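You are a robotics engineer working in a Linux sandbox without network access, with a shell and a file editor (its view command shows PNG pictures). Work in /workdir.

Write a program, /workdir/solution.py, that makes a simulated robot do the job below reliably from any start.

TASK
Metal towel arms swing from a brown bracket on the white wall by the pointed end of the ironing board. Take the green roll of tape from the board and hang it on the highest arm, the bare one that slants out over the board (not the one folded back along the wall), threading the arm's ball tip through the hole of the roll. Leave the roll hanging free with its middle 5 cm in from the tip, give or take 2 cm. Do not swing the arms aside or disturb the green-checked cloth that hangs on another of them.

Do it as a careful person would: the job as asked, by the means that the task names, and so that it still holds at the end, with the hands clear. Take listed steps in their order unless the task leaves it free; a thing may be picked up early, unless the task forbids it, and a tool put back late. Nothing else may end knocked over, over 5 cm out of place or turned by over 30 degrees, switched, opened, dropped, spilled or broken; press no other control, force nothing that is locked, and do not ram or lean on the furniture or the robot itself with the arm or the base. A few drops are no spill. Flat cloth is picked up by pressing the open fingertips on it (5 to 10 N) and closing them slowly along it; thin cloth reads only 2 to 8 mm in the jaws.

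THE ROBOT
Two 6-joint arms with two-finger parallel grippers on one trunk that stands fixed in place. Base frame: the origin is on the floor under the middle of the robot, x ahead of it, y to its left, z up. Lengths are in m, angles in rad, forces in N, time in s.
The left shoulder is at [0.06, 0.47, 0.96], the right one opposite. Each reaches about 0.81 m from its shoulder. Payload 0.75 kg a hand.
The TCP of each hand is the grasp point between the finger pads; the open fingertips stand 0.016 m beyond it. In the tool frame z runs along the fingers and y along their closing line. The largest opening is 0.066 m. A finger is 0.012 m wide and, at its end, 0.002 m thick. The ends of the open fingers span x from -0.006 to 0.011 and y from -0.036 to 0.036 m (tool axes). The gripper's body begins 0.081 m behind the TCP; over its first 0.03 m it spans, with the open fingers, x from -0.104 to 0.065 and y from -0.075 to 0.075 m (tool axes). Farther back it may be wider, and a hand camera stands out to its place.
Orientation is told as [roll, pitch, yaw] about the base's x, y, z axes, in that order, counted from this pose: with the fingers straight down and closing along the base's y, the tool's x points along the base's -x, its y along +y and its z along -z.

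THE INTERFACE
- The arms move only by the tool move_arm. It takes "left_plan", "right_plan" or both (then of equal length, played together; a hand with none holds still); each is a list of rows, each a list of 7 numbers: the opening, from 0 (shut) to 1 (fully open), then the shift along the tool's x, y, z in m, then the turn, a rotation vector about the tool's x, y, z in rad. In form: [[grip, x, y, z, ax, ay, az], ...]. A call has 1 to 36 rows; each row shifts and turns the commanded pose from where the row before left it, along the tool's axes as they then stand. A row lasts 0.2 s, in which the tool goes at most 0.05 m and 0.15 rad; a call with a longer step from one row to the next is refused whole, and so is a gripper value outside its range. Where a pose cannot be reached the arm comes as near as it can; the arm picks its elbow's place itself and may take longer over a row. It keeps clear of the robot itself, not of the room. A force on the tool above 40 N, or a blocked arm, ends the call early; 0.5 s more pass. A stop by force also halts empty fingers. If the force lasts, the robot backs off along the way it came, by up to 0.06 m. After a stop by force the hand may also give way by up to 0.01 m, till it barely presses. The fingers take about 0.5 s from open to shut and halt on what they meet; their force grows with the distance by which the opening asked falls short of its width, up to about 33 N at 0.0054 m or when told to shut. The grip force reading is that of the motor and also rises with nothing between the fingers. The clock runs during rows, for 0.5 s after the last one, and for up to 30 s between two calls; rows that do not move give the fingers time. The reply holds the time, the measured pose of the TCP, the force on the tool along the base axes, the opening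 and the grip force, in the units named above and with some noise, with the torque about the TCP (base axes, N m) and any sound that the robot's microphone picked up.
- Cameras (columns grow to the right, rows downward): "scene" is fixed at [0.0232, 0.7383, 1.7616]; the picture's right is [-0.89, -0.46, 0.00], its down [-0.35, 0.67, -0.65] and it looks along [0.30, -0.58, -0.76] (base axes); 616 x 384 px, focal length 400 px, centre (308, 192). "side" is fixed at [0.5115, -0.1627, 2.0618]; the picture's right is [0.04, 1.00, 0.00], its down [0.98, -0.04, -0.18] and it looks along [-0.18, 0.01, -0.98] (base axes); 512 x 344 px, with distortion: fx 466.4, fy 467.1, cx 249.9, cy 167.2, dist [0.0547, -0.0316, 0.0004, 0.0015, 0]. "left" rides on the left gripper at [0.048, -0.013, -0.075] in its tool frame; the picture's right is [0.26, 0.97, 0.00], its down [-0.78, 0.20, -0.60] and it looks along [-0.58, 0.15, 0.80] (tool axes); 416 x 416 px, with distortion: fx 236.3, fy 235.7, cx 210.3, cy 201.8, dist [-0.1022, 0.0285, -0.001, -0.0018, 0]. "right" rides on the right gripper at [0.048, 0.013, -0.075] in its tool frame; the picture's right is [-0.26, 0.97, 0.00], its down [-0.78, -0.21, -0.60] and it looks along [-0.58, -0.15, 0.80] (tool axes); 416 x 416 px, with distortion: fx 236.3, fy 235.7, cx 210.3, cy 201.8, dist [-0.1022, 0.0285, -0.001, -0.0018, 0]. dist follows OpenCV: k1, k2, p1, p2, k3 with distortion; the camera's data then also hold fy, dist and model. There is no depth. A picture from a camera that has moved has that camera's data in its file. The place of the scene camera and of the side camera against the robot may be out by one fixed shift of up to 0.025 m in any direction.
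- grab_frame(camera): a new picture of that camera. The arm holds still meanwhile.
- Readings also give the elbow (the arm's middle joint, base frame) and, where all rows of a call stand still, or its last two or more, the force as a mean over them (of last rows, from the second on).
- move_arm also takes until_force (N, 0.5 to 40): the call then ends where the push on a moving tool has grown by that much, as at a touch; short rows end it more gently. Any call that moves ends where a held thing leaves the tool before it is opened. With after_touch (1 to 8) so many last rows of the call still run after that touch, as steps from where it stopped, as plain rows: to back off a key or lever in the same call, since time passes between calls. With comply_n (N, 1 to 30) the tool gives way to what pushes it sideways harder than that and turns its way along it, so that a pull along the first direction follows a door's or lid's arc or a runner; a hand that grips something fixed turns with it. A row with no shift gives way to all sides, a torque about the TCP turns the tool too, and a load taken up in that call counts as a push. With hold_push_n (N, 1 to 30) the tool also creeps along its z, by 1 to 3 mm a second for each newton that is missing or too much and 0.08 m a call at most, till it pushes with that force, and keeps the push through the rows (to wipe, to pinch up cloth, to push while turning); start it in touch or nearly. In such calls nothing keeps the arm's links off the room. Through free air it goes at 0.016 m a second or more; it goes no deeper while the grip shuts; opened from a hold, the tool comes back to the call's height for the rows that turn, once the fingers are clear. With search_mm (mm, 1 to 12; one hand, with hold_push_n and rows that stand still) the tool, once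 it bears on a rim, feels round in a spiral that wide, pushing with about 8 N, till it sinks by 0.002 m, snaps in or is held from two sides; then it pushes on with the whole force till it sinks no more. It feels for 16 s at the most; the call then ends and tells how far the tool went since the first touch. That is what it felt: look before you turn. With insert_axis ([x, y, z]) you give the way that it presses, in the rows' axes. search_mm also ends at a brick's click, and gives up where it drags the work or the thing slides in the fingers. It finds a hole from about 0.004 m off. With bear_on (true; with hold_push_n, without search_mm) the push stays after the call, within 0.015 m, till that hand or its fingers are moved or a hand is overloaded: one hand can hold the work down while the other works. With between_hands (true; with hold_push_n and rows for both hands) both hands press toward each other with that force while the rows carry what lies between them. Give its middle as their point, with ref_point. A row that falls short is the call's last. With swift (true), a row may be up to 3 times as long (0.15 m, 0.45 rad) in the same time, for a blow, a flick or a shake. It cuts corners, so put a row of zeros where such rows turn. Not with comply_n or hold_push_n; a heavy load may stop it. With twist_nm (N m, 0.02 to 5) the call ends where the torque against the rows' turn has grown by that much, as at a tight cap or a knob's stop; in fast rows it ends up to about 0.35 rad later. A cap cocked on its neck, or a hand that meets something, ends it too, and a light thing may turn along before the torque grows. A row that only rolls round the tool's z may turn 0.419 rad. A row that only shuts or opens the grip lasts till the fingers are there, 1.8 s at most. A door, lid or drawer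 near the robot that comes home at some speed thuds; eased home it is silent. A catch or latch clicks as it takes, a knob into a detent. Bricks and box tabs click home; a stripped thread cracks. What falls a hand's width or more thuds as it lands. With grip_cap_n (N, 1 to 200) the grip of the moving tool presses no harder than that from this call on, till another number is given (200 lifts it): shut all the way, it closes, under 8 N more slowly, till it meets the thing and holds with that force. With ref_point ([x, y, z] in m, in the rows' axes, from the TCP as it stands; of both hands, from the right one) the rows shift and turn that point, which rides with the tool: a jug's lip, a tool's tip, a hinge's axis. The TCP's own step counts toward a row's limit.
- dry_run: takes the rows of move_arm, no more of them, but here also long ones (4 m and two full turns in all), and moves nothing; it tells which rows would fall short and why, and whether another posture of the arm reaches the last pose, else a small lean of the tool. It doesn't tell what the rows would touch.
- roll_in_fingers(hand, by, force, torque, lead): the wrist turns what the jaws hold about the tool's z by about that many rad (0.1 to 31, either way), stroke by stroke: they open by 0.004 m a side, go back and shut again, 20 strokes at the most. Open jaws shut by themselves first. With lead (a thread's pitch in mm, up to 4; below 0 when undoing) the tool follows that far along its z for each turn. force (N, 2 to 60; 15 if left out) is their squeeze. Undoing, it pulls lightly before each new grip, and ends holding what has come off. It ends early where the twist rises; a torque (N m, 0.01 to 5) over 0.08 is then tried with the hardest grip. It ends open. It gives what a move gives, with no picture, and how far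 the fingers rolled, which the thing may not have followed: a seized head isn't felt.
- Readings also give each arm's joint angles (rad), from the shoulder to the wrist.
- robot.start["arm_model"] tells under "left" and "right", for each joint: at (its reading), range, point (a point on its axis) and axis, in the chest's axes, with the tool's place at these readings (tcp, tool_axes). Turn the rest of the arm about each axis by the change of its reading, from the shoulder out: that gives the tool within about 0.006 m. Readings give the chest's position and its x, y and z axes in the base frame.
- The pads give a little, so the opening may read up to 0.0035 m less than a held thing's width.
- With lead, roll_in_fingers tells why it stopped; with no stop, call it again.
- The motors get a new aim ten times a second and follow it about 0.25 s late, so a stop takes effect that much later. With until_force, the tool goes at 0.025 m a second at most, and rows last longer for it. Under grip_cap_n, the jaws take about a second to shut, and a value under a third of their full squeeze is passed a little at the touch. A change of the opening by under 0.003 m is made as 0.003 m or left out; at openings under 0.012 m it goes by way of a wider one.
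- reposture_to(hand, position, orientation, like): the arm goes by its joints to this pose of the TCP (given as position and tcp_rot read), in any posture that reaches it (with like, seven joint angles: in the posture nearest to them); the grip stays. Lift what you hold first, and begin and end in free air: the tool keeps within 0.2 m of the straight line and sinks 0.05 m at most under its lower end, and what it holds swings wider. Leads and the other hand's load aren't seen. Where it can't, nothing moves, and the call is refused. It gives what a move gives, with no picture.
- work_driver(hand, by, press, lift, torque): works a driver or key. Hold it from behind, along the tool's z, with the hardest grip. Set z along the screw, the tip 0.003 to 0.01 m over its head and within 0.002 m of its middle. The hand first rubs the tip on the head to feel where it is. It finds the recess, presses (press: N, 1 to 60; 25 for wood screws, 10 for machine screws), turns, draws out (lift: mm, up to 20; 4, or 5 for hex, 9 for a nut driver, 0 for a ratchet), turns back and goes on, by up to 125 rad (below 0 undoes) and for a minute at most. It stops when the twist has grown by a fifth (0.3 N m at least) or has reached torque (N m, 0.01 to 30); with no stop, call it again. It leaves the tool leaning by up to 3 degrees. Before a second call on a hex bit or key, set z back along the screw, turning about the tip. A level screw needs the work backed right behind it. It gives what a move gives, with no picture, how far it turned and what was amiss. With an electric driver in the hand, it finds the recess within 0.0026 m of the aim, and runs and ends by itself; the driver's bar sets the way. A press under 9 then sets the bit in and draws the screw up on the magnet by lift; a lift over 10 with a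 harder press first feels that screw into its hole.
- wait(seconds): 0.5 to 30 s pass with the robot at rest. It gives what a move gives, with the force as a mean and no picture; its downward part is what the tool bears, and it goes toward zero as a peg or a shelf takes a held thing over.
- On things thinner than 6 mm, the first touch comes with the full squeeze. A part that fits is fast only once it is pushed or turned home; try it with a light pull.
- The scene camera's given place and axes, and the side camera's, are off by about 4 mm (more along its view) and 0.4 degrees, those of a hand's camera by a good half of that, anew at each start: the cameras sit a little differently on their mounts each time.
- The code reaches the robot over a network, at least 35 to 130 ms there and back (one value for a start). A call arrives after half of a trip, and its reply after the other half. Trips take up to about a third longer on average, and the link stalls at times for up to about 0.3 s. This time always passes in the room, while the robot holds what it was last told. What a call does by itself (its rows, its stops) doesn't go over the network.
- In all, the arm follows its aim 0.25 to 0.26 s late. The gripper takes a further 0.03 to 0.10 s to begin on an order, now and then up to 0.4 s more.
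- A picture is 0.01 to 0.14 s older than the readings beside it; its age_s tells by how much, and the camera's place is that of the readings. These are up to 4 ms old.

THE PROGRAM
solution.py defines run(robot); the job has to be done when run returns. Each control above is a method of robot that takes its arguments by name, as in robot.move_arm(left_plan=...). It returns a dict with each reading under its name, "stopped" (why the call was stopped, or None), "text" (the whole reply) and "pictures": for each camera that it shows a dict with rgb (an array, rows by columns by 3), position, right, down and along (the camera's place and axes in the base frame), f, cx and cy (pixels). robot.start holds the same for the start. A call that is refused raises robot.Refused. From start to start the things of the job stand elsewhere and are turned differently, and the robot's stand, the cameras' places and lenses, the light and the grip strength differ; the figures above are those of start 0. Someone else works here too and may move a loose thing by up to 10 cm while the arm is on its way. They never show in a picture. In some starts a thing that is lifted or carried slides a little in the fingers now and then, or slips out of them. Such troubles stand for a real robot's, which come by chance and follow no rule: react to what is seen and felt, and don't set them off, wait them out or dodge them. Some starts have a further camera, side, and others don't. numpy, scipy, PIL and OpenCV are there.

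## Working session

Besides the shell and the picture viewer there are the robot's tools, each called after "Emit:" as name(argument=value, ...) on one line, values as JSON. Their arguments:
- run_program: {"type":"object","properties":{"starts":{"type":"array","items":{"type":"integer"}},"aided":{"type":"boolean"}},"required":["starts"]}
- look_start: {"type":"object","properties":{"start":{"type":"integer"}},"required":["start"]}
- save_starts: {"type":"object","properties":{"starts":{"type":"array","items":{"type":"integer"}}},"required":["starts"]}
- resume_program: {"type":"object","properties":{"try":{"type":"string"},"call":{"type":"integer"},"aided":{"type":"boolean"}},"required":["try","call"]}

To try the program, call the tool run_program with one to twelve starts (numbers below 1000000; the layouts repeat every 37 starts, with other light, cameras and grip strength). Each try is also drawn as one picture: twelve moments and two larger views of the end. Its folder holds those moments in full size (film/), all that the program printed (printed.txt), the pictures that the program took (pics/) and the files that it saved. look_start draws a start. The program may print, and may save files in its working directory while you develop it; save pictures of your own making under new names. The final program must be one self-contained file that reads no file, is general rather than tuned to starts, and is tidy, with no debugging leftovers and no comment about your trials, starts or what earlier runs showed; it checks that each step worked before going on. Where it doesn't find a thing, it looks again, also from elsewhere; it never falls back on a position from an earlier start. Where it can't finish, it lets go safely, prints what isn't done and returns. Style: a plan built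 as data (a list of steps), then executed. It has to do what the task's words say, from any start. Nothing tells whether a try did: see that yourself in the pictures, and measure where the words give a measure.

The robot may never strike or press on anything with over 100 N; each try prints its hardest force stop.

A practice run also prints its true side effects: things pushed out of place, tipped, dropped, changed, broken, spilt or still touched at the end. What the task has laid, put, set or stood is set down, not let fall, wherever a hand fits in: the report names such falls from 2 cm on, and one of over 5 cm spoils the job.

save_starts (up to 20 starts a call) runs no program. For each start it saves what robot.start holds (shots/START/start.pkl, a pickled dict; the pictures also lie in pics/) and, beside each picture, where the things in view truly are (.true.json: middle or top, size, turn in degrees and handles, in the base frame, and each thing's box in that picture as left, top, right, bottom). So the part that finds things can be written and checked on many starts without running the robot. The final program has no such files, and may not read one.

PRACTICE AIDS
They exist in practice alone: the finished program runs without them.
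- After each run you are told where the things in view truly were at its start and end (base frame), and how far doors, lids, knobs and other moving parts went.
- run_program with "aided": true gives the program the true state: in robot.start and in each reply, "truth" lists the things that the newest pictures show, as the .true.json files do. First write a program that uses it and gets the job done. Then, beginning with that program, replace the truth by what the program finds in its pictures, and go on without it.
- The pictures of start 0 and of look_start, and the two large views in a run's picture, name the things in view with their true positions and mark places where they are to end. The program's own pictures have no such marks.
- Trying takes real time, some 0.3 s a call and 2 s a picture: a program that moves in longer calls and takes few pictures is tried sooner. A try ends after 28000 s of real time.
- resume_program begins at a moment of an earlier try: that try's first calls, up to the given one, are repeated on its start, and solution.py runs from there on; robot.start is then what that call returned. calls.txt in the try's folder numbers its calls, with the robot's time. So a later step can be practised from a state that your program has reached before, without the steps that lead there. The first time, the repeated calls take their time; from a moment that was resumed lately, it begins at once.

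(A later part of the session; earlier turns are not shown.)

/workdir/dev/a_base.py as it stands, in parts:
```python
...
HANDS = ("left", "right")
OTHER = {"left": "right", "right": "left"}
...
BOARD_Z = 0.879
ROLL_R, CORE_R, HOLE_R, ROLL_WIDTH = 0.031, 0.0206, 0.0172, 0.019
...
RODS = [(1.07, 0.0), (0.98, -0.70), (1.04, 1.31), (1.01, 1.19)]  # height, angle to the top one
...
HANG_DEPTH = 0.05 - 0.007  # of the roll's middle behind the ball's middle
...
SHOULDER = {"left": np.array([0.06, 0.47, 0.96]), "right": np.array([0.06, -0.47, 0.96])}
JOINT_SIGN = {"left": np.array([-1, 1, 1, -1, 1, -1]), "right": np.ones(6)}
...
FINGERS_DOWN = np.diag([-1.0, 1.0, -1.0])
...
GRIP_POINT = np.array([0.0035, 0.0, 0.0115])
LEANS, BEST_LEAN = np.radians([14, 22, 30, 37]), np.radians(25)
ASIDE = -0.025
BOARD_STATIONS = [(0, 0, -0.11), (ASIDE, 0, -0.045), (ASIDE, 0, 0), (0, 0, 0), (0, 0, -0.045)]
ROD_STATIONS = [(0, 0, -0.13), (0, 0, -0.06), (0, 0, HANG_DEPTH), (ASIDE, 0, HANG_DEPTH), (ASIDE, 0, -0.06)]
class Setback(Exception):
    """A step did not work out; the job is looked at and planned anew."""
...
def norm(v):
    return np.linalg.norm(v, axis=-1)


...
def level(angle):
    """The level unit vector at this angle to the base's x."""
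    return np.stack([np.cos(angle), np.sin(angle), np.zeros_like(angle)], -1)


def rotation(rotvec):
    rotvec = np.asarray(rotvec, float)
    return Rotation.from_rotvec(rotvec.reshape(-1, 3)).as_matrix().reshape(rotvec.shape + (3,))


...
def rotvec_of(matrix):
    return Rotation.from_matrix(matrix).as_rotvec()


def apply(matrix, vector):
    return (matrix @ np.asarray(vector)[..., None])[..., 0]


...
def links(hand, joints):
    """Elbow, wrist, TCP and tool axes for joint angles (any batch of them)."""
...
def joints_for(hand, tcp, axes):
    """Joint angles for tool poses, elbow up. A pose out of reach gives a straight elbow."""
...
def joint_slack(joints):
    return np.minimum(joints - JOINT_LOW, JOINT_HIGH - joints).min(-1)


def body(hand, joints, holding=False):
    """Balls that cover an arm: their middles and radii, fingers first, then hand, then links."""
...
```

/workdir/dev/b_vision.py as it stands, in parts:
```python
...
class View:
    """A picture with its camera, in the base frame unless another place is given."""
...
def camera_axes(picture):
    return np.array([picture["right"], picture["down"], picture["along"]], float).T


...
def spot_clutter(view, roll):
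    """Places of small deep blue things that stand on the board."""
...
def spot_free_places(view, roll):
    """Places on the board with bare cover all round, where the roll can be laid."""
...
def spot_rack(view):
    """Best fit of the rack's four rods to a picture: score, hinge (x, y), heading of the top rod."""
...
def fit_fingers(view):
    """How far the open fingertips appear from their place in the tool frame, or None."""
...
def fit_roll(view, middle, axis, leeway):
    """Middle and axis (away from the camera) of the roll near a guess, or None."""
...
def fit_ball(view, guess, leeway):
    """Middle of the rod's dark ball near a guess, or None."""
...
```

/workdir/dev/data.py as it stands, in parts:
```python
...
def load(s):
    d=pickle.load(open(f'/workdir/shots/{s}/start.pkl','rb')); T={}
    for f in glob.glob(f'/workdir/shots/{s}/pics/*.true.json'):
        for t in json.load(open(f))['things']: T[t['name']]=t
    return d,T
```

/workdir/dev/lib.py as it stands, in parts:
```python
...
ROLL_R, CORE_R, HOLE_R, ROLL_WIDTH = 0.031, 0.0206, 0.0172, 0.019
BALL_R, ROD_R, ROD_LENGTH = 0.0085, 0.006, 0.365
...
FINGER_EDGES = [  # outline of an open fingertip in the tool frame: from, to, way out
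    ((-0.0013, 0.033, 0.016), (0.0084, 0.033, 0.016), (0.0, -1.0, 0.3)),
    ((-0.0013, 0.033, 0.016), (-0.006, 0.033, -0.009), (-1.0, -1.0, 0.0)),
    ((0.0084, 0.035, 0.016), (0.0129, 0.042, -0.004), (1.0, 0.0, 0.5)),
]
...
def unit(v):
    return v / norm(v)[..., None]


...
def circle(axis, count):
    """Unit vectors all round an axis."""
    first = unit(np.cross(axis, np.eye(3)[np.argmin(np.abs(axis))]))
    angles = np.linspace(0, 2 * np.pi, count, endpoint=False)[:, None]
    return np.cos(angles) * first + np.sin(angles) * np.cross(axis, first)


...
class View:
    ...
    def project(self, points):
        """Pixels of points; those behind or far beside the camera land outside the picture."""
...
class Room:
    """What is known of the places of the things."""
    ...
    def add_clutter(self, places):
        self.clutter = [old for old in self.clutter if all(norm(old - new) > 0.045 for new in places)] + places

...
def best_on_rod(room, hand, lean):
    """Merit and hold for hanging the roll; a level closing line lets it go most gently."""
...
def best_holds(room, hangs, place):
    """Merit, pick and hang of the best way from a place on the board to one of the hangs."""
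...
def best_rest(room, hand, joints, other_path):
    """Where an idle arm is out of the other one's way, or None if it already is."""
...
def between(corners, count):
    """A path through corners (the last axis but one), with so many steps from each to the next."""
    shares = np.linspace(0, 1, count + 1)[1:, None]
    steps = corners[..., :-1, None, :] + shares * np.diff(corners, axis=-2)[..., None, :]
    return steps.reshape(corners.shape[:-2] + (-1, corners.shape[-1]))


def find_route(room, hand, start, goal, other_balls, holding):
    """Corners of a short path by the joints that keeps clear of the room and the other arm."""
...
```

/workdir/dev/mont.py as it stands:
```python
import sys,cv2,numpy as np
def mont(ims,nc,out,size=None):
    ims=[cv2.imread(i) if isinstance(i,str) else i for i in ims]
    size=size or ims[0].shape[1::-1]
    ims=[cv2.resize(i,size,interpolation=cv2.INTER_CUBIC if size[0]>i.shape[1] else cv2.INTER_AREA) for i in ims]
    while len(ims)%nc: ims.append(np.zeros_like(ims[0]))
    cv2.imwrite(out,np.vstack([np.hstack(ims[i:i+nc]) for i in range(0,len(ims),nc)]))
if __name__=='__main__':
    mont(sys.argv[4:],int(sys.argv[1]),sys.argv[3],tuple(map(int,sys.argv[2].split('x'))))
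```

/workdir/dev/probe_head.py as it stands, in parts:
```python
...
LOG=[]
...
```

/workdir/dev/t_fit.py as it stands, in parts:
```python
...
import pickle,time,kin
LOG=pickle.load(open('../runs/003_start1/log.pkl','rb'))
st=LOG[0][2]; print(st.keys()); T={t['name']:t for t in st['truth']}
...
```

```bash
cd /workdir/dev; sed -i 's/ROD_STATIONS = .*/ROD_STATIONS = [(0, 0, -0.13), (0, 0, -0.07), (0, 0, HANG_DEPTH), (ASIDE, 0, HANG_DEPTH), (ASIDE, 0, -0.05)]/' a_base.py
cat > d_arm.py <<'E'
# ---------------------------------------------------------------- moving

class Link:
    """The robot and its newest readings."""

    def __init__(self, robot):
        self.robot = robot
        self.readings = robot.start

    def call(self, control, **arguments):
        try:
            self.readings = getattr(self.robot, control)(**arguments)
        except self.robot.Refused as refusal:
            raise Setback(f"{control} was refused: {refusal}") from None
        if self.readings["stopped"]:
            raise Setback(f"{control} was stopped: {self.readings['stopped']}")

    def picture(self, camera):
        return self.robot.grab_frame(camera=camera)["pictures"][camera]


class Arm:
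    """One arm, moved by its joints, with commands that lead them by their sag and friction."""

    def __init__(self, link, hand):
        self.link, self.hand = link, hand
        self.opening = 1.0
        self.aim = None  # the joint angles commanded
        self.ways = np.zeros(6)  # in which each joint last turned
        self.learnt = np.zeros((2, 6))  # further lead for each way
        picture = link.robot.start["pictures"][hand]
        self.camera = self.axes.T @ (picture["position"] - self.tcp)
        self.camera_axes = self.axes.T @ camera_axes(picture)
        self.calibrated = False

    @property
    def joints(self):
        return np.delete(self.link.readings[self.hand + "_joint angles"], 2) * JOINT_SIGN[self.hand]

    @property
    def tcp(self):
        return np.array(self.link.readings[self.hand + "_position"])

    @property
    def axes(self):
        return Rotation.from_euler("xyz", self.link.readings[self.hand + "_tcp_rot"]).as_matrix() @ FINGERS_DOWN

    @property
    def holding(self):
        width = self.link.readings[self.hand + "_gripper_width"]
        return self.opening == 0 and -0.008 < width - 2 * ROLL_R < 0.002

    def lead(self, joints):
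        reach = norm((links(self.hand, joints)[1] - SHOULDER[self.hand])[:2])
        sag = np.array([0, 0.061 * reach, 0.005, 0, 0.001, 0])
        friction = np.array([0.004, 0.011 + 0.016 * reach, 0.005, 0.003, 0.004, 0.003])
        return self.ways * friction - sag + np.where(self.ways > 0, *self.learnt)

    def anchor(self):
        """Make the command known again by setting it to where the arm stands."""
        self.ways[:] = 0
        aim = self.joints + self.lead(self.joints)
        tcp, axes = links(self.hand, aim)[2:]
        self.link.call("reposture_to", hand=self.hand, position=tcp.tolist(),
                       orientation=Rotation.from_matrix(axes @ FINGERS_DOWN).as_euler("xyz").tolist(),
                       like=np.insert(aim * JOINT_SIGN[self.hand], 2, 0).tolist())
        self.aim = aim

    def send(self, aims, **options):
        """Play joint commands, one a row."""
        tcp, axes = links(self.hand, np.vstack([self.aim, *aims]))[2:]
        back = np.swapaxes(axes[:-1], -1, -2)
        rows = np.c_[np.full(len(aims), self.opening), apply(back, np.diff(tcp, axis=0)), rotvec_of(back @ axes[1:])]
        self.aim = None
        for first in range(0, len(rows), 36):
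            self.link.call("move_arm", **{self.hand + "_plan": rows[first:first + 36].tolist()}, **options)
        self.aim = aims[-1]

    def pieces(self, start, end, stride):
        """Joint commands from one to another, none more than a stride from the last."""
        tcp, axes = links(self.hand, start + np.linspace(0, 1, 9)[:, None] * (end - start))[2:]
        turns = norm(rotvec_of(np.swapaxes(axes[:-1], -1, -2) @ axes[1:]))
        length = 8 * max(norm(np.diff(tcp, axis=0)).max() / stride, turns.max() / 0.12)
        return list(between(np.array([start, end]), int(max(length, np.abs(end - start).max() / 0.12)) + 1))

    def follow(self, corners, stride, learn=True):
        """Go through joint postures; a joint that turns back first takes up its slack."""
        if joint_slack(np.array(corners)).min() < -0.08:
            raise Setback(f"the {self.hand} arm would pass a joint's limit")
        if self.aim is None:
            self.anchor()
        aims, reached, moved = [self.aim], self.joints, np.zeros(6, bool)
        for corner in corners:
            moving = np.abs(corner - reached) > 0.0012
            reversing = moving & (np.sign(corner - reached) != self.ways)
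            self.ways[moving] = np.sign(corner - reached)[moving]
            if reversing.any():
                aims += self.pieces(aims[-1], np.where(reversing, reached + self.lead(reached), aims[-1]), 0.04)
            aims += self.pieces(aims[-1], np.where(moving, corner + self.lead(corner), aims[-1]), stride)
            reached, moved = np.where(moving, corner, reached), moved | moving
        self.send(aims[1:] + aims[-1:])
        if learn:
            change = 0.6 * np.clip(reached - self.joints, -0.015, 0.015) * moved
            self.learnt = np.clip(self.learnt + change * [self.ways > 0, self.ways < 0], -0.03, 0.03)

    def glide(self, point, place, axes, stride=0.008, learn=True):
        """Bring a point of the tool to a place in a straight line, turning the tool to these axes."""
        start, twist = self.tcp + self.axes @ point, rotvec_of(self.axes.T @ axes)
        shares = np.linspace(0, 1, int(norm(place - start) / 0.015 + norm(twist) / 0.15) + 2)[1:, None]
        turned = self.axes @ rotation(shares * twist)
        corners = joints_for(self.hand, start + shares * (place - start) - turned @ point, turned)
        if np.abs(np.diff(np.vstack([self.joints, corners]), axis=0)).max() > 0.8:
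            raise Setback(f"the {self.hand} wrist would have to flip")
        self.follow(corners, stride, learn)

    def settle(self, point, place, axes, tolerance):
        """Glide to a pose, and make up for what the readings show to be missing."""
        for _ in range(4):
            self.glide(point, place, axes)
            if norm(self.tcp + self.axes @ point - place) < tolerance:
                return
        if norm(self.tcp + self.axes @ point - place) > 0.012:
            raise Setback(f"the {self.hand} arm does not get to its aim")

    def grip(self, opening):
        if self.aim is None:
            self.anchor()
        self.opening = opening
        self.send([self.aim] * 4, grip_cap_n=GRIP_FORCE)

    def look(self):
        """A view from the hand, in the tool frame. The open fingertips tell where its camera sits."""
        picture = self.link.picture(self.hand)
        if not self.calibrated and self.opening == 1:
            shift = fit_fingers(View(picture, self.camera, self.camera_axes))
            if shift is not None:
                self.camera, self.calibrated = self.camera - shift, True
        return View(picture, self.camera, self.camera_axes)


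class Fix:
    """A fixed point as one arm's camera finds it, in terms of that arm's readings.

    Sightings from several places also tell how the true tool is turned against its reading.
    """

    def __init__(self, arm, guess):
        self.arm, self.point = arm, guess
        self.error = np.eye(3)
        self.sightings = []

    @property
    def axes(self):
        return self.arm.axes @ self.error

    def in_tool(self):
        return self.axes.T @ (self.point - self.arm.tcp)

    def add(self, seen, down=None):
        """Take in where the point is seen in the tool frame, and maybe which way is down there."""
        self.sightings = self.sightings[-7:] + [(self.arm.tcp, self.arm.axes, seen, down)]

        def misses(values):
            error, rows = rotation(values[3:]), [values[3:] / 0.06]
            for tcp, axes, point, way in self.sightings:
                rows.append((tcp + axes @ error @ point - values[:3]) / (0.001 + 0.015 * norm(point)))
                if way is not None:
                    rows.append((axes @ error @ way + Z) / 0.04)
            return np.concatenate(rows)

        self.error = rotation(least_squares(misses, np.r_[self.point, 0, 0, 0], loss="soft_l1").x[3:])
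        self.point = self.arm.tcp + self.axes @ seen

    def offset(self, point):
        """Where a point of the tool is, from the fixed one."""
        return self.arm.tcp + self.axes @ point - self.point

    def bring(self, point, offset, axes, tolerance):
        """Bring a point of the tool to an offset from the fixed one, with these true tool axes."""
        self.arm.settle(self.error @ point, self.point + offset, axes @ self.error.T, tolerance)


E
cat > e_job.py <<'E'
# ---------------------------------------------------------------- the job

class Job:
    """The steps of the job and what they have found out."""

    def __init__(self, robot):
        self.link = Link(robot)
        self.arms = {hand: Arm(self.link, hand) for hand in HANDS}
        self.cameras = [name for name in robot.start["pictures"] if name not in HANDS]
        self.room = Room()
        self.hang = None  # the hold in which the tip was sighted
        self.tip = None  # the fix of the ball in that hold
        self.held = None  # middle and axis of the gripped roll in the tool frame

    def travel(self, hand, goal):
        arm, other = self.arms[hand], self.arms[OTHER[hand]]
        route = find_route(self.room, hand, arm.joints, goal, body(other.hand, other.joints), arm.holding)
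        arm.follow(route, 0.025)

    def survey(self):
        views = [View(self.link.picture(name)) for name in self.cameras + list(HANDS)]
        room = self.room
        if room.hinge is None:
            score, hinge, heading = max((spot_rack(view) for view in views[:-2]), key=lambda fit: fit[0])
            if score > 1.4:
                room.hinge, room.heading = np.r_[hinge, RODS[0][0]], heading
        rolls = [roll for roll in map(spot_roll, views) if roll]
        room.roll = max(rolls, key=lambda roll: min(roll[1], 0.9))[0] if rolls else None
        if room.hinge is None or room.roll is None:
            raise Setback("the rack or the roll is not in sight")
        for view in views[::-1]:
            room.add_clutter(spot_clutter(view, room.roll))
        room.free_spots = max((spot_free_places(view, room.roll) for view in views[:-2]), key=len)

    def make_way(self, hand, path):
        idle = self.arms[OTHER[hand]]
        rest = best_rest(self.room, idle.hand, idle.joints, between(np.vstack([self.arms[hand].joints, *path]), 5))
        if rest is not None:
            self.travel(idle.hand, rest)

    def sight_tip(self, hang):
        arm, room = self.arms[hang.hand], self.room
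        aside = hang.frame.T @ level(room.heading + np.pi / 2)
        self.travel(hang.hand, hang.joints(room.ball, [(0, 0, -0.13) + 0.02 * aside])[0])
        tip = Fix(arm, room.ball)
        for leeway, station in ((0.06, (0, 0, -0.085) + 0.02 * aside), (0.02, (0, 0, -0.04)), (0.012, (0, 0, -0.08))):
            ball = fit_ball(arm.look(), tip.in_tool(), leeway)
            if ball is None:
                raise Setback("the ball is not where the rack was seen")
            tip.add(ball)
            tip.bring(GRIP_POINT, hang.frame @ station, hang.axes, 0.008)
        room.hinge = room.hinge + tip.point - room.ball
        self.hang, self.tip = hang, tip

    def pick(self, hold):
        arm, room = self.arms[hold.hand], self.room
        self.travel(hold.hand, hold.joints(room.roll, BOARD_STATIONS)[0])
        fix = Fix(arm, room.roll)
        for station, tolerance in zip(BOARD_STATIONS[:4], (0.03, 0.008, 0.002, 0.002)):
            offset = hold.frame @ station
            for _ in range(4):
                if fix.sightings:
                    fix.bring(GRIP_POINT, offset, hold.axes, 0.7 * tolerance)
                view = arm.look()
                roll = fit_roll(view, fix.in_tool(), fix.axes.T @ -Z, 0.012 if fix.sightings else 0.04)
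                if roll is None:
                    raise Setback("the roll is not where it was seen")
                fix.add(*roll)
                if norm(fix.offset(GRIP_POINT) - offset) < tolerance:
                    break
        arm.grip(0)
        if not arm.holding:
            raise Setback("the fingers missed the roll")
        fix.bring(GRIP_POINT, hold.frame @ BOARD_STATIONS[4], hold.axes, 0.01)
        self.held = GRIP_POINT, hold.axes.T @ -Z
        self.check_held(arm.look())

    def check_held(self, view):
        self.held = fit_roll(view, *self.held, 0.012)
        if self.held is None:
            raise Setback("the roll is not in the fingers")

    def steer_roll(self, hang, offset, tolerance):
        arm, inward = self.arms[hang.hand], hang.frame[:, 2]
        for _ in range(4):
            middle, axis = self.held
            self.tip.bring(middle, offset, rotation(np.cross(hang.axes @ axis, inward)) @ hang.axes, 0.7 * tolerance)
            view = arm.look()
            self.check_held(view)
            ball = fit_ball(view, self.tip.in_tool(), 0.012)
            if ball is not None:
                self.tip.add(ball)
            if norm(self.tip.offset(self.held[0]) - offset) < tolerance:
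                return

    def thread(self, hang):
        self.travel(hang.hand, hang.joints(self.room.ball, ROD_STATIONS)[1])
        for depth, tolerance in ((-0.06, 0.008), (-0.028, 0.003), (0.0, 0.003), (0.022, 0.004), (HANG_DEPTH, 0.004)):
            self.steer_roll(hang, depth * hang.frame[:, 2], tolerance)

    def release(self, hang):
        arm = self.arms[hang.hand]
        self.steer_roll(hang, HANG_DEPTH * hang.frame[:, 2] - 0.009 * Z, 0.003)
        arm.grip(1)
        for shift in np.diff(ROD_STATIONS[2:], axis=0):
            arm.glide(np.zeros(3), arm.tcp + hang.frame @ shift, arm.axes)

    def inspect(self, hang):
        arm, inward = self.arms[hang.hand], hang.frame[:, 2]
        view = arm.look()
        ball = fit_ball(view, self.tip.in_tool(), 0.012)
        if ball is not None:
            self.tip.add(ball)
        roll = fit_roll(view, self.tip.in_tool() + self.tip.axes.T @ (HANG_DEPTH * inward - 0.011 * Z),
                        self.tip.axes.T @ inward, 0.025)
        if roll is None:
            raise Setback("the roll does not hang on the arm")
        print("hangs", hang.frame.T @ self.tip.offset(roll[0]))
        self.tip.bring(GRIP_POINT, hang.frame @ ROD_STATIONS[0], hang.axes, 0.02)


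def make_plan(job):
    room = job.room
    hands = [hand for hand in HANDS if job.arms[hand].tcp[2] > BOARD_Z]
    hangs = [best_on_rod(room, hand, lean) for hand in hands for lean in LEANS]
    hangs = [option for option in hangs if option[0] > -np.inf]
    _, pick, hang = best_holds(room, hangs, room.roll)
    if pick is None:
        raise Setback("no way")
    at_rod, at_board = hang.joints(room.ball, ROD_STATIONS), pick.joints(room.roll, BOARD_STATIONS)
    return [(job.make_way, hang.hand, [at_rod[0], at_board, at_rod[1:]]), (job.sight_tip, hang), (job.pick, pick),
            (job.thread, hang), (job.release, hang), (job.inspect, hang)]


def run(robot):
    job = Job(robot)
    try:
        job.survey()
        for action, *arguments in make_plan(job):
            action(*arguments)
    except Setback as setback:
        print(setback)
E
sed -i 's/^ASIDE = -0.025/GRIP_FORCE = 20\nASIDE = -0.025/' a_base.py
cat > z_dev.py <<'E'


# ================================================================ DEV ONLY
import pickle, traceback, time
np.set_printoptions(precision=1, suppress=True, linewidth=200)
_LOG, _TXT, _N = [], [], [0]
def _say(*a): _TXT.append(' '.join(map(str, a)))
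class _Spy:
    def __init__(s, r): s.r = r; s.start = r.start; s.Refused = r.Refused
    def __getattr__(s, n):
        def f(**k):
            o = getattr(s.r, n)(**k); _N[0] += 1; _LOG.append((n, k, o))
            if n == 'grab_frame': _say('   #%d pic %s' % (_N[0], k['camera']))
            elif o['stopped'] or 'sound' in o['text'] or 'thud' in o['text']: _say('   #%d' % _N[0], n, 'STOP', o['stopped'], [l for l in o['text'].split('\n') if 'sound' in l or 'thud' in l])
            return o
        return f
def _wrap(owner, name, show):
    g = globals(); f = g[name] if owner is None else getattr(owner, name)
    def w(*a, **k):
        o = f(*a, **k); show(o, *a, **k); return o
    if owner is None: g[name] = w
    else: setattr(owner, name, w)
def _follow(o, arm, corners, stride, learn=True):
    r = arm.link.readings; q = np.array(corners)[-1]
    _say('   #%d t%.0f %s n%d err' % (_N[0], r['t'], arm.hand[0], len(corners)), (links(arm.hand, arm.joints)[2] - links(arm.hand, q)[2]) * 1e3, 'q', np.round((arm.joints - q) * 1e3).astype(int), 'way', arm.ways.astype(int), 'F%.0f' % norm(np.array(r[arm.hand + '_wrist_force'])))
_wrap(Arm, 'follow', _follow)
_wrap(Arm, 'grip', lambda o, arm, g: _say('   grip', g, arm.link.readings[arm.hand + '_gripper_width'], arm.link.readings[arm.hand + '_grip_force']))
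_wrap(None, 'fit_roll', lambda o, v, m, a, l: _say('    roll', o and ((o[0] - GRIP_POINT) * 1e3, 'd', (o[0] - m) * 1e3, 'tilt', np.degrees(np.cross(a, o[1])))))
_wrap(None, 'fit_ball', lambda o, v, g, l, **k: _say('    ball', None if o is None else ((o - GRIP_POINT) * 1e3, 'd', (o - g) * 1e3)))
_wrap(None, 'fit_fingers', lambda o, v: _say('    fingers', None if o is None else o * 1e3))
_wrap(Fix, 'add', lambda o, f, *a: _say('    fix', f.point * 1e3, 'w', np.degrees(rotvec_of(f.error))))
def _step(name):
    f = getattr(Job, name)
    def w(s, *a):
        _say('STEP', name, '#%d' % _N[0], *['%s lean %.0f x %s' % (h.hand, np.degrees(h.lean), np.round(h.frame[:, 0], 2).tolist()) for h in a if isinstance(h, Hold)])
        try: return f(s, *a)
        except Setback as e: _say('SETBACK', e); raise
        finally:
            if name == 'survey': r = s.room; _say('  room', r.hinge is not None and (r.ball * 1e3, np.degrees(r.heading)), r.roll is not None and r.roll * 1e3, [c * 1e3 for c in r.clutter])
    w.__name__ = name; setattr(Job, name, w)
for _n in ('survey', 'make_way', 'sight_tip', 'pick', 'thread', 'release', 'inspect', 'lay_down', 'recover', 'regrip', 'search'):
    if hasattr(Job, _n): _step(_n)
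_run = run
def run(robot):
    _LOG.append(('start', {}, robot.start))
    try: _run(_Spy(robot))
    except Exception: _say(traceback.format_exc()); print(traceback.format_exc())
    finally:
        pickle.dump(_LOG, open('log.pkl', 'wb')); open('trace.txt', 'w').write('\n'.join(_TXT) + '\n')
E
cat > build.sh <<'E'
#!/bin/bash
cd /workdir/dev
cat a_base.py b_vision.py c_plan.py d_arm.py e_job.py > lib.py
if [ "$1" = final ]; then cp lib.py ../solution.py; else cat lib.py z_dev.py > ../solution.py; fi
python3 -c "import ast;ast.parse(open('/workdir/solution.py').read())"
E
chmod +x build.sh; ./build.sh; cd ..; python3 -c "import solution"
```

```text
(no output)
```

Emit:
run_program(starts=[1], aided=true)

```text
start 1: the program ran to its end; ended at 77 s after 47 calls; force stops 0; side effects: none; picture: runs/005_start1/film.png
truly, at the start (base frame, m): insulating tape middle [0.528, 0.279, 0.889], turned 12.0 degrees; pot cloth middle [0.556, -0.384, 0.952], its own corners [[0.639, -0.302, 0.864], [0.463, -0.432, 0.85], [0.47, -0.462, 0.873], [0.651, -0.327, 0.857]], 14% lying open; block battery middle [0.4, 0.37, 0.904], turned -90.0 degrees; top towel arm middle [0.594, -0.165, 1.07], turned to 42.0 degrees (shut 0.0, open 122.0); second towel arm middle [0.575, -0.347, 1.01], turned to 110.0 degrees (shut 0.0, open 122.0); third towel arm middle [0.585, -0.363, 1.04], turned to 117.0 degrees (shut 0.0, open 122.0); lowest towel arm middle [0.691, -0.109, 0.98], turned to 2.0 degrees (shut 0.0, open 122.0)
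truly, at the end (base frame, m): insulating tape middle [0.472, -0.064, 1.059], turned -130.0 degrees; pot cloth middle [0.556, -0.384, 0.952], its own corners [[0.639, -0.302, 0.864], [0.463, -0.432, 0.85], [0.47, -0.462, 0.873], [0.651, -0.327, 0.857]], 14% lying open; top towel arm middle [0.594, -0.165, 1.07], turned to 42.0 degrees (shut 0.0, open 122.0); lowest towel arm middle [0.691, -0.109, 0.98], turned to 2.0 degrees (shut 0.0, open 122.0); block battery middle [0.4, 0.37, 0.904], turned -90.0 degrees; second towel arm middle [0.575, -0.347, 1.01], turned to 110.0 degrees (shut 0.0, open 122.0)
truly, parts that move: top towel arm turns from 0 (shut) to 122 (open) degrees: 42 at the start, 42 to 42 on the way, 42 at the end; second towel arm turns from 0 (shut) to 122 (open) degrees: 110 at the start, 110 to 110 on the way, 110 at the end; third towel arm turns from 0 (shut) to 122 (open) degrees: 117 at the start, 117 to 117 on the way, 117 at the end; lowest towel arm turns from 0 (shut) to 122 (open) degrees: 2 at the start, 2 to 2 on the way, 2 at the end; pendant lamp switch turns from 50 (shut) to 0 (open) degrees: 50 at the start, 50 to 50 on the way, 50 at the end; wall lamp switch turns from 50 (shut) to 0 (open) degrees: 50 at the start, 50 to 50 on the way, 50 at the end; table lamp switch turns from 50 (shut) to 0 (open) degrees: 50 at the start, 50 to 50 on the way, 50 at the end
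hangs [ 0. -0.  0.]
```

```bash
cd /workdir; cat runs/005_start1/trace.txt
```

```text
STEP survey #0
   #1 pic scene
   #2 pic side
   #3 pic left
   #4 pic right
  room (array([ 448.4,  -17.4, 1070. ]), np.float64(140.0)) [542.1 285.6 888.5] [array([360.8, 360.8]), array([420.4, 378. ])]
STEP make_way #4
   #6 t9 r n4 err [-0.5  0.9  2.3] q [ 3 -1 -7  0  0  5] way [ 1 -1  1  1 -1 -1] F17
STEP sight_tip #6 left lean 22 x [0.32, 0.38, -0.87]
   #8 t14 l n4 err [-2.  -0.6 -0.3] q [-6  0 -1 -6  5 -1] way [-1  1  1  1 -1 -1] F6
   #9 pic left
    fingers None
    ball (array([-34.4,  12.6, 128.7]), 'd', array([ 5. , -6. ,  2.7]))
    fix [ 447.3  -19.6 1062.1] w [-0. -0.  0.]
   #10 t17 l n4 err [-0.1  0.1 -2.1] q [ 2  0  6  5 -9 -3] way [ 1  1 -1  1 -1  1] F15
   #11 pic left
    fingers [ 2.6 -2.9 -2.6]
    ball (array([-29.4,  21.5,  89.6]), 'd', array([-5.4,  3. ,  7.1]))
    fix [ 454.9  -23.8 1069.1] w [-1.  -1.6 -0.4]
   #12 t20 l n5 err [-0.6  1.5  0.7] q [ 1 -7  7 -2 -3  5] way [ 1  1 -1 -1 -1  1] F16
   #13 pic left
    ball (array([-17. ,  -5.7,  35.8]), 'd', array([-2.1, -4.4, -3.3]))
    fix [ 448.3  -28.1 1070.4] w [ 0.5 -3.6  0.6]
   #14 t23 l n4 err [0.1 1.1 0.3] q [  2  -3   0 -10   0   3] way [-1 -1  1 -1  1 -1] F15
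STEP pick #14 left lean 22 x [0.5, -0.87, 0.0]
   #15 t30 l n4 err [ 0.4 -0.2 -2.2] q [-2  6 -3  6  2  0] way [ 1  1  1 -1  1 -1] F5
   #16 pic left
    roll (array([-35.4,  20.9,  98.1]), 'd', array([ 4.2, 20.4, -2.4]), 'tilt', array([-1.8,  3.6, -0.7]))
    fix [525.6 278.6 891.4] w [ 1.2 -2.6  0.5]
   #17 t33 l n5 err [-1.  -0.2  0.5] q [-3 -5  5  5 -4 -5] way [ 1 -1  1 -1 -1  1] F17
   #18 pic left
    roll (array([ 5.7, -5.5, 53.2]), 'd', array([-1.1, -4.7,  1. ]), 'tilt', array([-2.2, -1.6, -0.9]))
    fix [530.3 281.  890.6] w [ 2.  -1.9  2.7]
   #19 t36 l n4 err [0.6 0.4 2.1] q [ 1 -3 -3  2  2  3] way [ 1  1  1 -1 -1  1] F6
   #20 t37 l n1 err [-0.3  1.  -0.4] q [ 3  1 -1 -1  4 -2] way [ 1  1  1 -1 -1 -1] F5
   #21 t38 l n1 err [ 0.   1.1 -0.8] q [ 3  2 -1 -1  2 -2] way [-1  1  1 -1 -1  1] F5
   #22 pic left
    roll (array([24.7, -0.9,  9.9]), 'd', array([ 0.4, -0.7,  0.4]), 'tilt', array([-0.7, -0.7, -0.3]))
    fix [531.1 280.8 890.6] w [ 2.4 -1.6  3.2]
   #23 t40 l n2 err [ 2.5 -0.1  1.9] q [-2 -1 -5  8 -6 -4] way [-1  1 -1  1  1 -1] F16
   #24 t41 l n1 err [-0.2 -0.3 -0.4] q [ 0  1  0 -2  1  7] way [ 1  1  1 -1  1  1] F5
   #25 pic left
    roll (array([0.2, 0.8, 0.1]), 'd', array([ 0.,  1., -0.]), 'tilt', array([0.5, 0.9, 0.2]))
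    fix [530.1 280.3 890.6] w [ 2.  -1.8  3.7]
   grip 0 0.059 18.5
   #27 t46 l n4 err [ 0.5 -0.3 -1.7] q [-1  7 -6  3  5 -5] way [-1 -1 -1  1  1 -1] F11
   #28 pic left
    roll (array([0.6, 0.1, 0.3]), 'd', array([0.6, 0.1, 0.3]), 'tilt', array([0.1, 1.3, 0. ]))
STEP thread #28 left lean 22 x [0.32, 0.38, -0.87]
   #29 t54 l n4 err [-0.6  1.6 -3.2] q [  0  -1   6 -10   3  -3] way [ 1  1 -1  1 -1  1] F15
   #30 t56 l n2 err [-0.2  0.5 -2. ] q [-1  2  1 -5  3 -4] way [ 1  1 -1 -1  1  1] F16
   #31 pic left
    roll (array([ 0.4, -0. ,  1.4]), 'd', array([-0.3, -0.1,  1.1]), 'tilt', array([0.8, 5.4, 0.3]))
    ball (array([-21.2,   1.2,  55.2]), 'd', array([ 1.5,  0.4, -1.3]))
    fix [ 447.5  -26.3 1069.7] w [ 0.5 -3.5  0.5]
   #32 t58 l n3 err [ 1.1 -0.4 -0.8] q [ 2  3 -3 -1 -2  5] way [ 1  1 -1  1 -1 -1] F15
   #33 pic left
    roll (array([0.4, 0.1, 1.4]), 'd', array([-0. ,  0.1, -0.1]), 'tilt', array([-0.5, -0.4, -0.2]))
    ball (array([-8.2, -0.4, 29.7]), 'd', array([-0.5,  0.2,  2.1]))
    fix [ 449.4  -27.5 1069.7] w [ 0.4 -3.3  0.6]
   #34 t60 l n3 err [1.  0.4 0. ] q [ 3 -1  2  7 -6 -7] way [ 1  1 -1 -1 -1  1] F17
   #35 pic left
    roll (array([ 0.5, -0. ,  1.3]), 'd', array([ 0.1, -0.1, -0.1]), 'tilt', array([0.3, 0.6, 0.1]))
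    ball (array([ 1. , -1.8,  1. ]), 'd', array([ 0.9, -1.2, -0.5]))
    fix [ 448.4  -27.5 1068.3] w [ 0.8 -2.8  1.1]
   #36 t62 l n2 err [-1.6 -1.7  1.7] q [-3  0 -5 -6 -1 10] way [ 1  1 -1  1 -1 -1] F12
   #37 t63 l n1 err [ 0.7  0.4 -0.8] q [ 3  0  3  6 -6 -7] way [ 1  1  1  1 -1 -1] F6
   #38 pic left
    roll (array([ 0.6, -0. ,  1.4]), 'd', array([ 0.1, -0. ,  0.1]), 'tilt', array([0.1, 2.4, 0.1]))
    ball None
   #39 t65 l n2 err [ 0.1  0.8 -0.3] q [ 1 -2  3 -4 -1  4] way [ 1  1 -1  1 -1 -1] F18
   #40 pic left
    roll (array([ 0.5, -0. ,  1.7]), 'd', array([-0. ,  0. ,  0.2]), 'tilt', array([-0.4,  0.2, -0.1]))
    ball None
STEP release #40 left lean 22 x [0.32, 0.38, -0.87]
   #41 t66 l n1 err [1.2 0.7 1.1] q [ 1  1 -4 -4  6 -4] way [ 1  1  1  1 -1 -1] F6
   #42 pic left
    roll (array([0.4, 0. , 1.6]), 'd', array([-0.1,  0. , -0. ]), 'tilt', array([ 0. , -0.8, -0. ]))
    ball None
   grip 1 0.0661 0.0
   #44 t70 l n2 err [ 1.1  0.6 -1. ] q [ 2  1  0 -5 -2  7] way [-1 -1 -1 -1  1  1] F8
   #45 t74 l n7 err [-0.6 -1.4  0.7] q [-3  3 -3  4  4 -4] way [-1 -1  1  1  1 -1] F17
STEP inspect #45 left lean 22 x [0.32, 0.38, -0.87]
   #46 pic left
    ball (array([ 1. ,  6.6, 79. ]), 'd', array([-5.3,  1.7, 24.8]))
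    fix [ 469.2  -41.7 1068.9] w [ 0.5 -2.3  1.6]
    roll (array([  4.7,  -1.7, 100.1]), 'd', array([  3.9,  -2.2, -22.9]), 'tilt', array([-0. ,  0.9,  0. ]))
   #47 t77 l n5 err [ 0.5 -0.2 -1.1] q [  4   0   5  11 -11  -7] way [-1 -1  1 -1  1  1] F16
```

View /workdir/runs/005_start1/film.png

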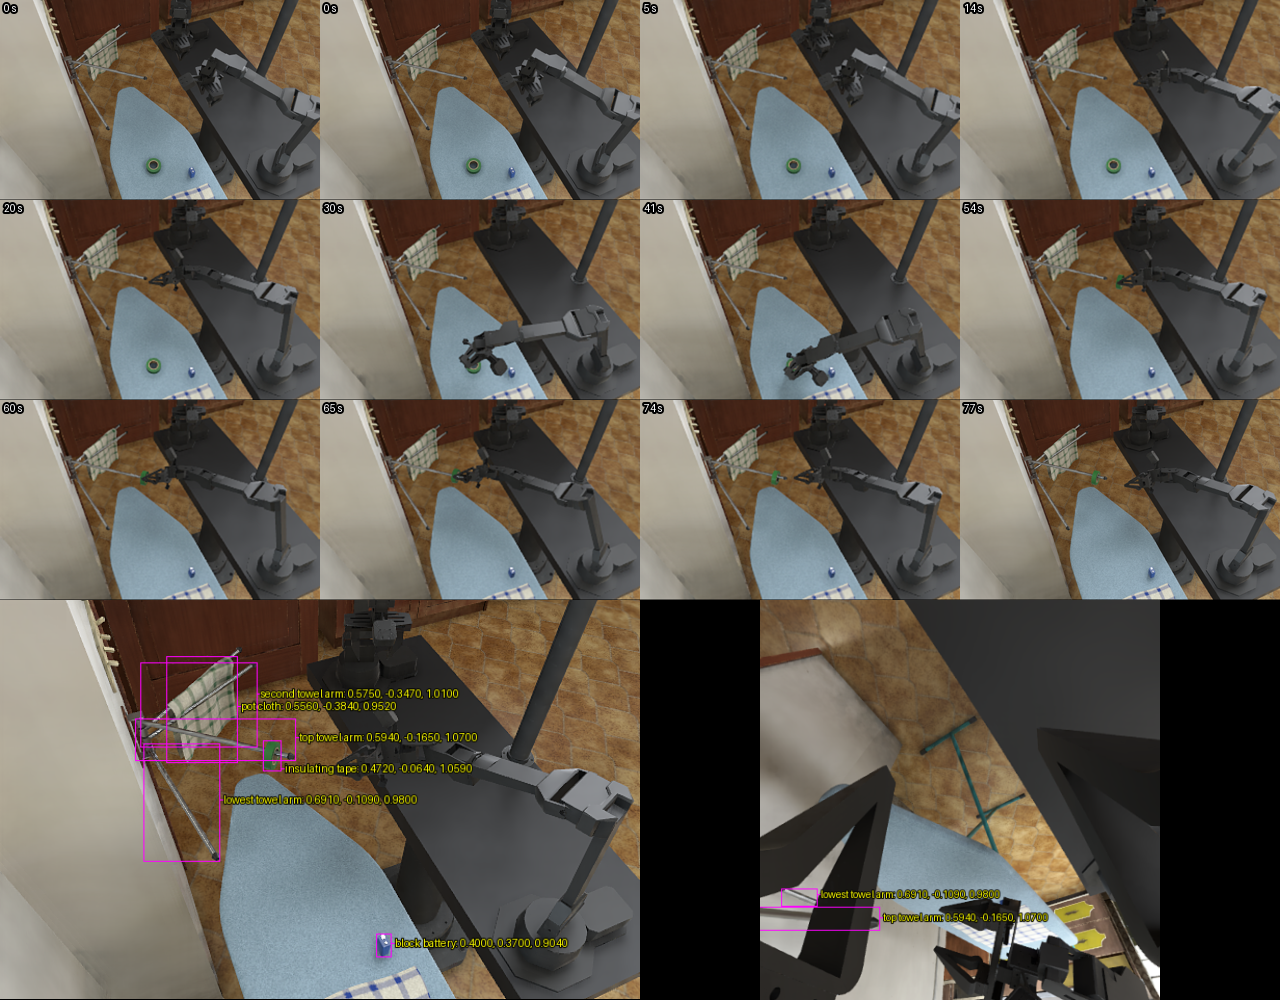

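```bash
cd /workdir; ls runs/005_start1/pics/*.png | tr '\n' ' '; P=runs/005_start1/pics; python3 dev/mont.py 4 380x380 v.png $P/009_left.png $P/011_left.png $P/013_left.png $P/016_left.png $P/022_left.png $P/028_left.png $P/031_left.png $P/033_left.png $P/035_left.png $P/038_left.png $P/042_left.png $P/046_left.png; cat shots/1/pics/000_scene.true.json | python3 -c "
import json,sys
for t in json.load(sys.stdin)['things']:
    if 'top' in t['name']: print(t)"
```

```text
runs/005_start1/pics/000_left.png runs/005_start1/pics/000_right.png runs/005_start1/pics/000_scene.png runs/005_start1/pics/000_side.png runs/005_start1/pics/001_scene.png runs/005_start1/pics/002_side.png runs/005_start1/pics/003_left.png runs/005_start1/pics/004_right.png runs/005_start1/pics/011_left.png runs/005_start1/pics/013_left.png runs/005_start1/pics/016_left.png runs/005_start1/pics/020_left.png runs/005_start1/pics/022_left.png runs/005_start1/pics/027_left.png runs/005_start1/pics/031_left.png runs/005_start1/pics/034_left.png runs/005_start1/pics/038_left.png runs/005_start1/pics/040_left.png runs/005_start1/pics/043_left.png runs/005_start1/pics/046_left.png runs/005_start1/pics/048_left.png runs/005_start1/pics/051_left.png runs/005_start1/pics/056_left.png {'name': 'top towel arm', 'centre': [0.594, -0.165, 1.07], 'handles': [[0.474, -0.064, 1.07]], 'moves': 'turns', 'axis': [0.0, 0.0, 1.0], 'pivot': [0.719, -0.27, 1.07], 'now': 42.0, 'shut_open': [0.0, 122.0], 'box': [130, 114, 284, 154]}[ WARN:0@0.008] global loadsave.cpp:275 findDecoder imread_('runs/005_start1/pics/009_left.png'): can't open/read file: check file path/integrity
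[ WARN:0@0.035] global loadsave.cpp:275 findDecoder imread_('runs/005_start1/pics/028_left.png'): can't open/read file: check file path/integrity
[ WARN:0@0.041] global loadsave.cpp:275 findDecoder imread_('runs/005_start1/pics/033_left.png'): can't open/read file: check file path/integrity
[ WARN:0@0.041] global loadsave.cpp:275 findDecoder imread_('runs/005_start1/pics/035_left.png'): can't open/read file: check file path/integrity
[ WARN:0@0.048] global loadsave.cpp:275 findDecoder imread_('runs/005_start1/pics/042_left.png'): can't open/read file: check file path/integrity
Traceback (most recent call last):
  File "/workdir/dev/mont.py", line 9, in <module>
    mont(sys.argv[4:],int(sys.argv[1]),sys.argv[3],tuple(map(int,sys.argv[2].split('x'))))
    ~~~~^^^^^^^^^^^^^^^^^^^^^^^^^^^^^^^^^^^^^^^^^^^^^^^^^^^^^^^^^^^^^^^^^^^^^^^^^^^^^^^^^^
  File "/workdir/dev/mont.py", line 5, in mont
    ims=[cv2.resize(i,size,interpolation=cv2.INTER_CUBIC if size[0]>i.shape[1] else cv2.INTER_AREA) for i in ims]
                                                                    ^^^^^^^
AttributeError: 'NoneType' object has no attribute 'shape'
```

View /workdir/v.png

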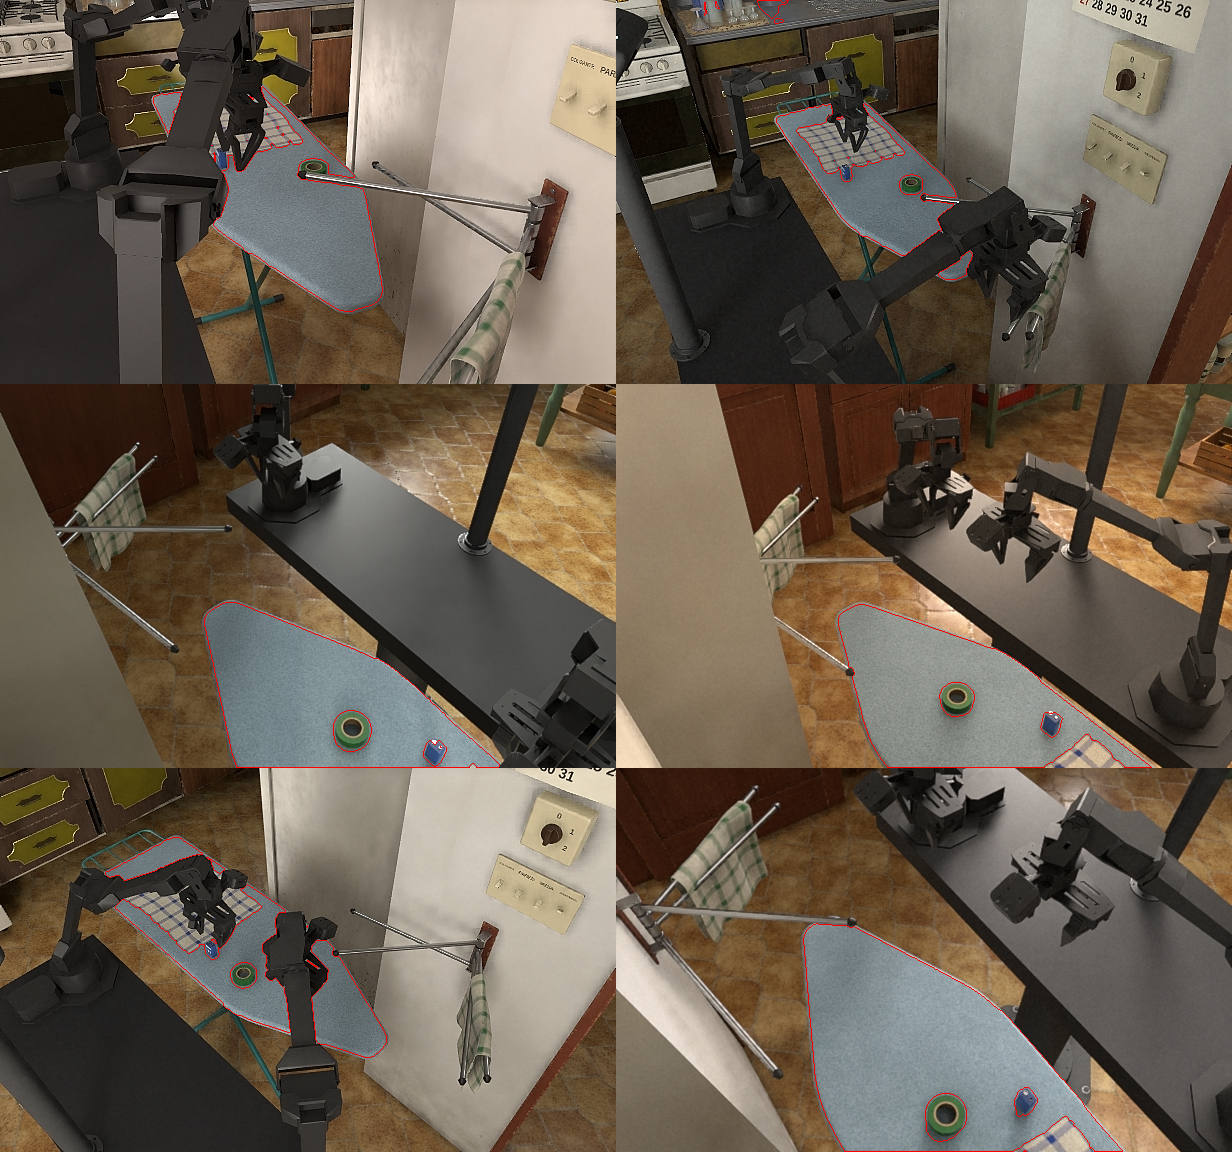

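```bash
cd /workdir; sed -n 5,16p runs/005_start1/calls.txt | cut -c1-150
cd dev; cat >> z_dev.py <<'E'
_FITS = []
def _keep(kind):
    _wrap(None, kind, lambda o, v, *a, **k: _FITS.append((kind, _N[0], v.position, v.axes, a, o)))
for _n in ('fit_roll', 'fit_ball', 'fit_fingers'): _keep(_n)
_run2 = run
def run(robot):
    try: _run2(robot)
    finally: pickle.dump(_FITS, open('fits.pkl', 'wb'))
E
cat > show.py <<'E'
import sys,pickle,os
from lib import *; from mont import mont
def draw(im,v,kind,o,col,k):
    if o is None: return
    if kind=='fit_ball':
        ray=unit(o-v.position); pts=o+BALL_R*circle(ray,24)
    elif kind=='fit_roll':
        f=o[0]-o[1]*ROLL_WIDTH/2; pts=np.vstack([f+CORE_R*circle(o[1],24),f+ROLL_R*circle(o[1],24)])
    else: pts=np.array([np.array(e[i])*(1,s,1)+o for s in (-1,1) for e in FINGER_EDGES for i in (0,1)])
    for u in v.project(pts): cv2.circle(im,tuple(np.int32((u+0.5)*k)),1,col,-1)
if __name__=='__main__':
    d='/workdir/runs/'+sys.argv[1]; LOG=pickle.load(open(d+'/log.pkl','rb'))
    F=pickle.load(open(d+'/fits.pkl','rb')) if os.path.exists(d+'/fits.pkl') else []
    ims=[]
    for n in map(int,sys.argv[2:]):
        pic=LOG[n][2]['pictures'][LOG[n][1]['camera']]; im=pic['rgb'][...,::-1].copy()
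        for kind,m,p,A,a,o in F:
            if m==n: draw(im,View(pic,p,A),kind,o,(0,0,255),1)
        cv2.putText(im,str(n),(4,16),0,0.6,(0,255,255)); ims.append(im)
    mont(ims,min(4,len(ims)),'/workdir/v.png',(380,380))
E
python3 show.py 005_start1 9 11 13 16 22 28 31 33 35 38 42 46
```

```text
5 5.3 s reposture_to
6 9.1 s move_arm
7 9.8 s reposture_to
8 14.0 s move_arm
9 14.1 s grab_frame
10 16.8 s move_arm
11 16.8 s grab_frame
12 19.8 s move_arm
13 19.9 s grab_frame
14 22.7 s move_arm
15 30.3 s move_arm
16 30.3 s grab_frame
```

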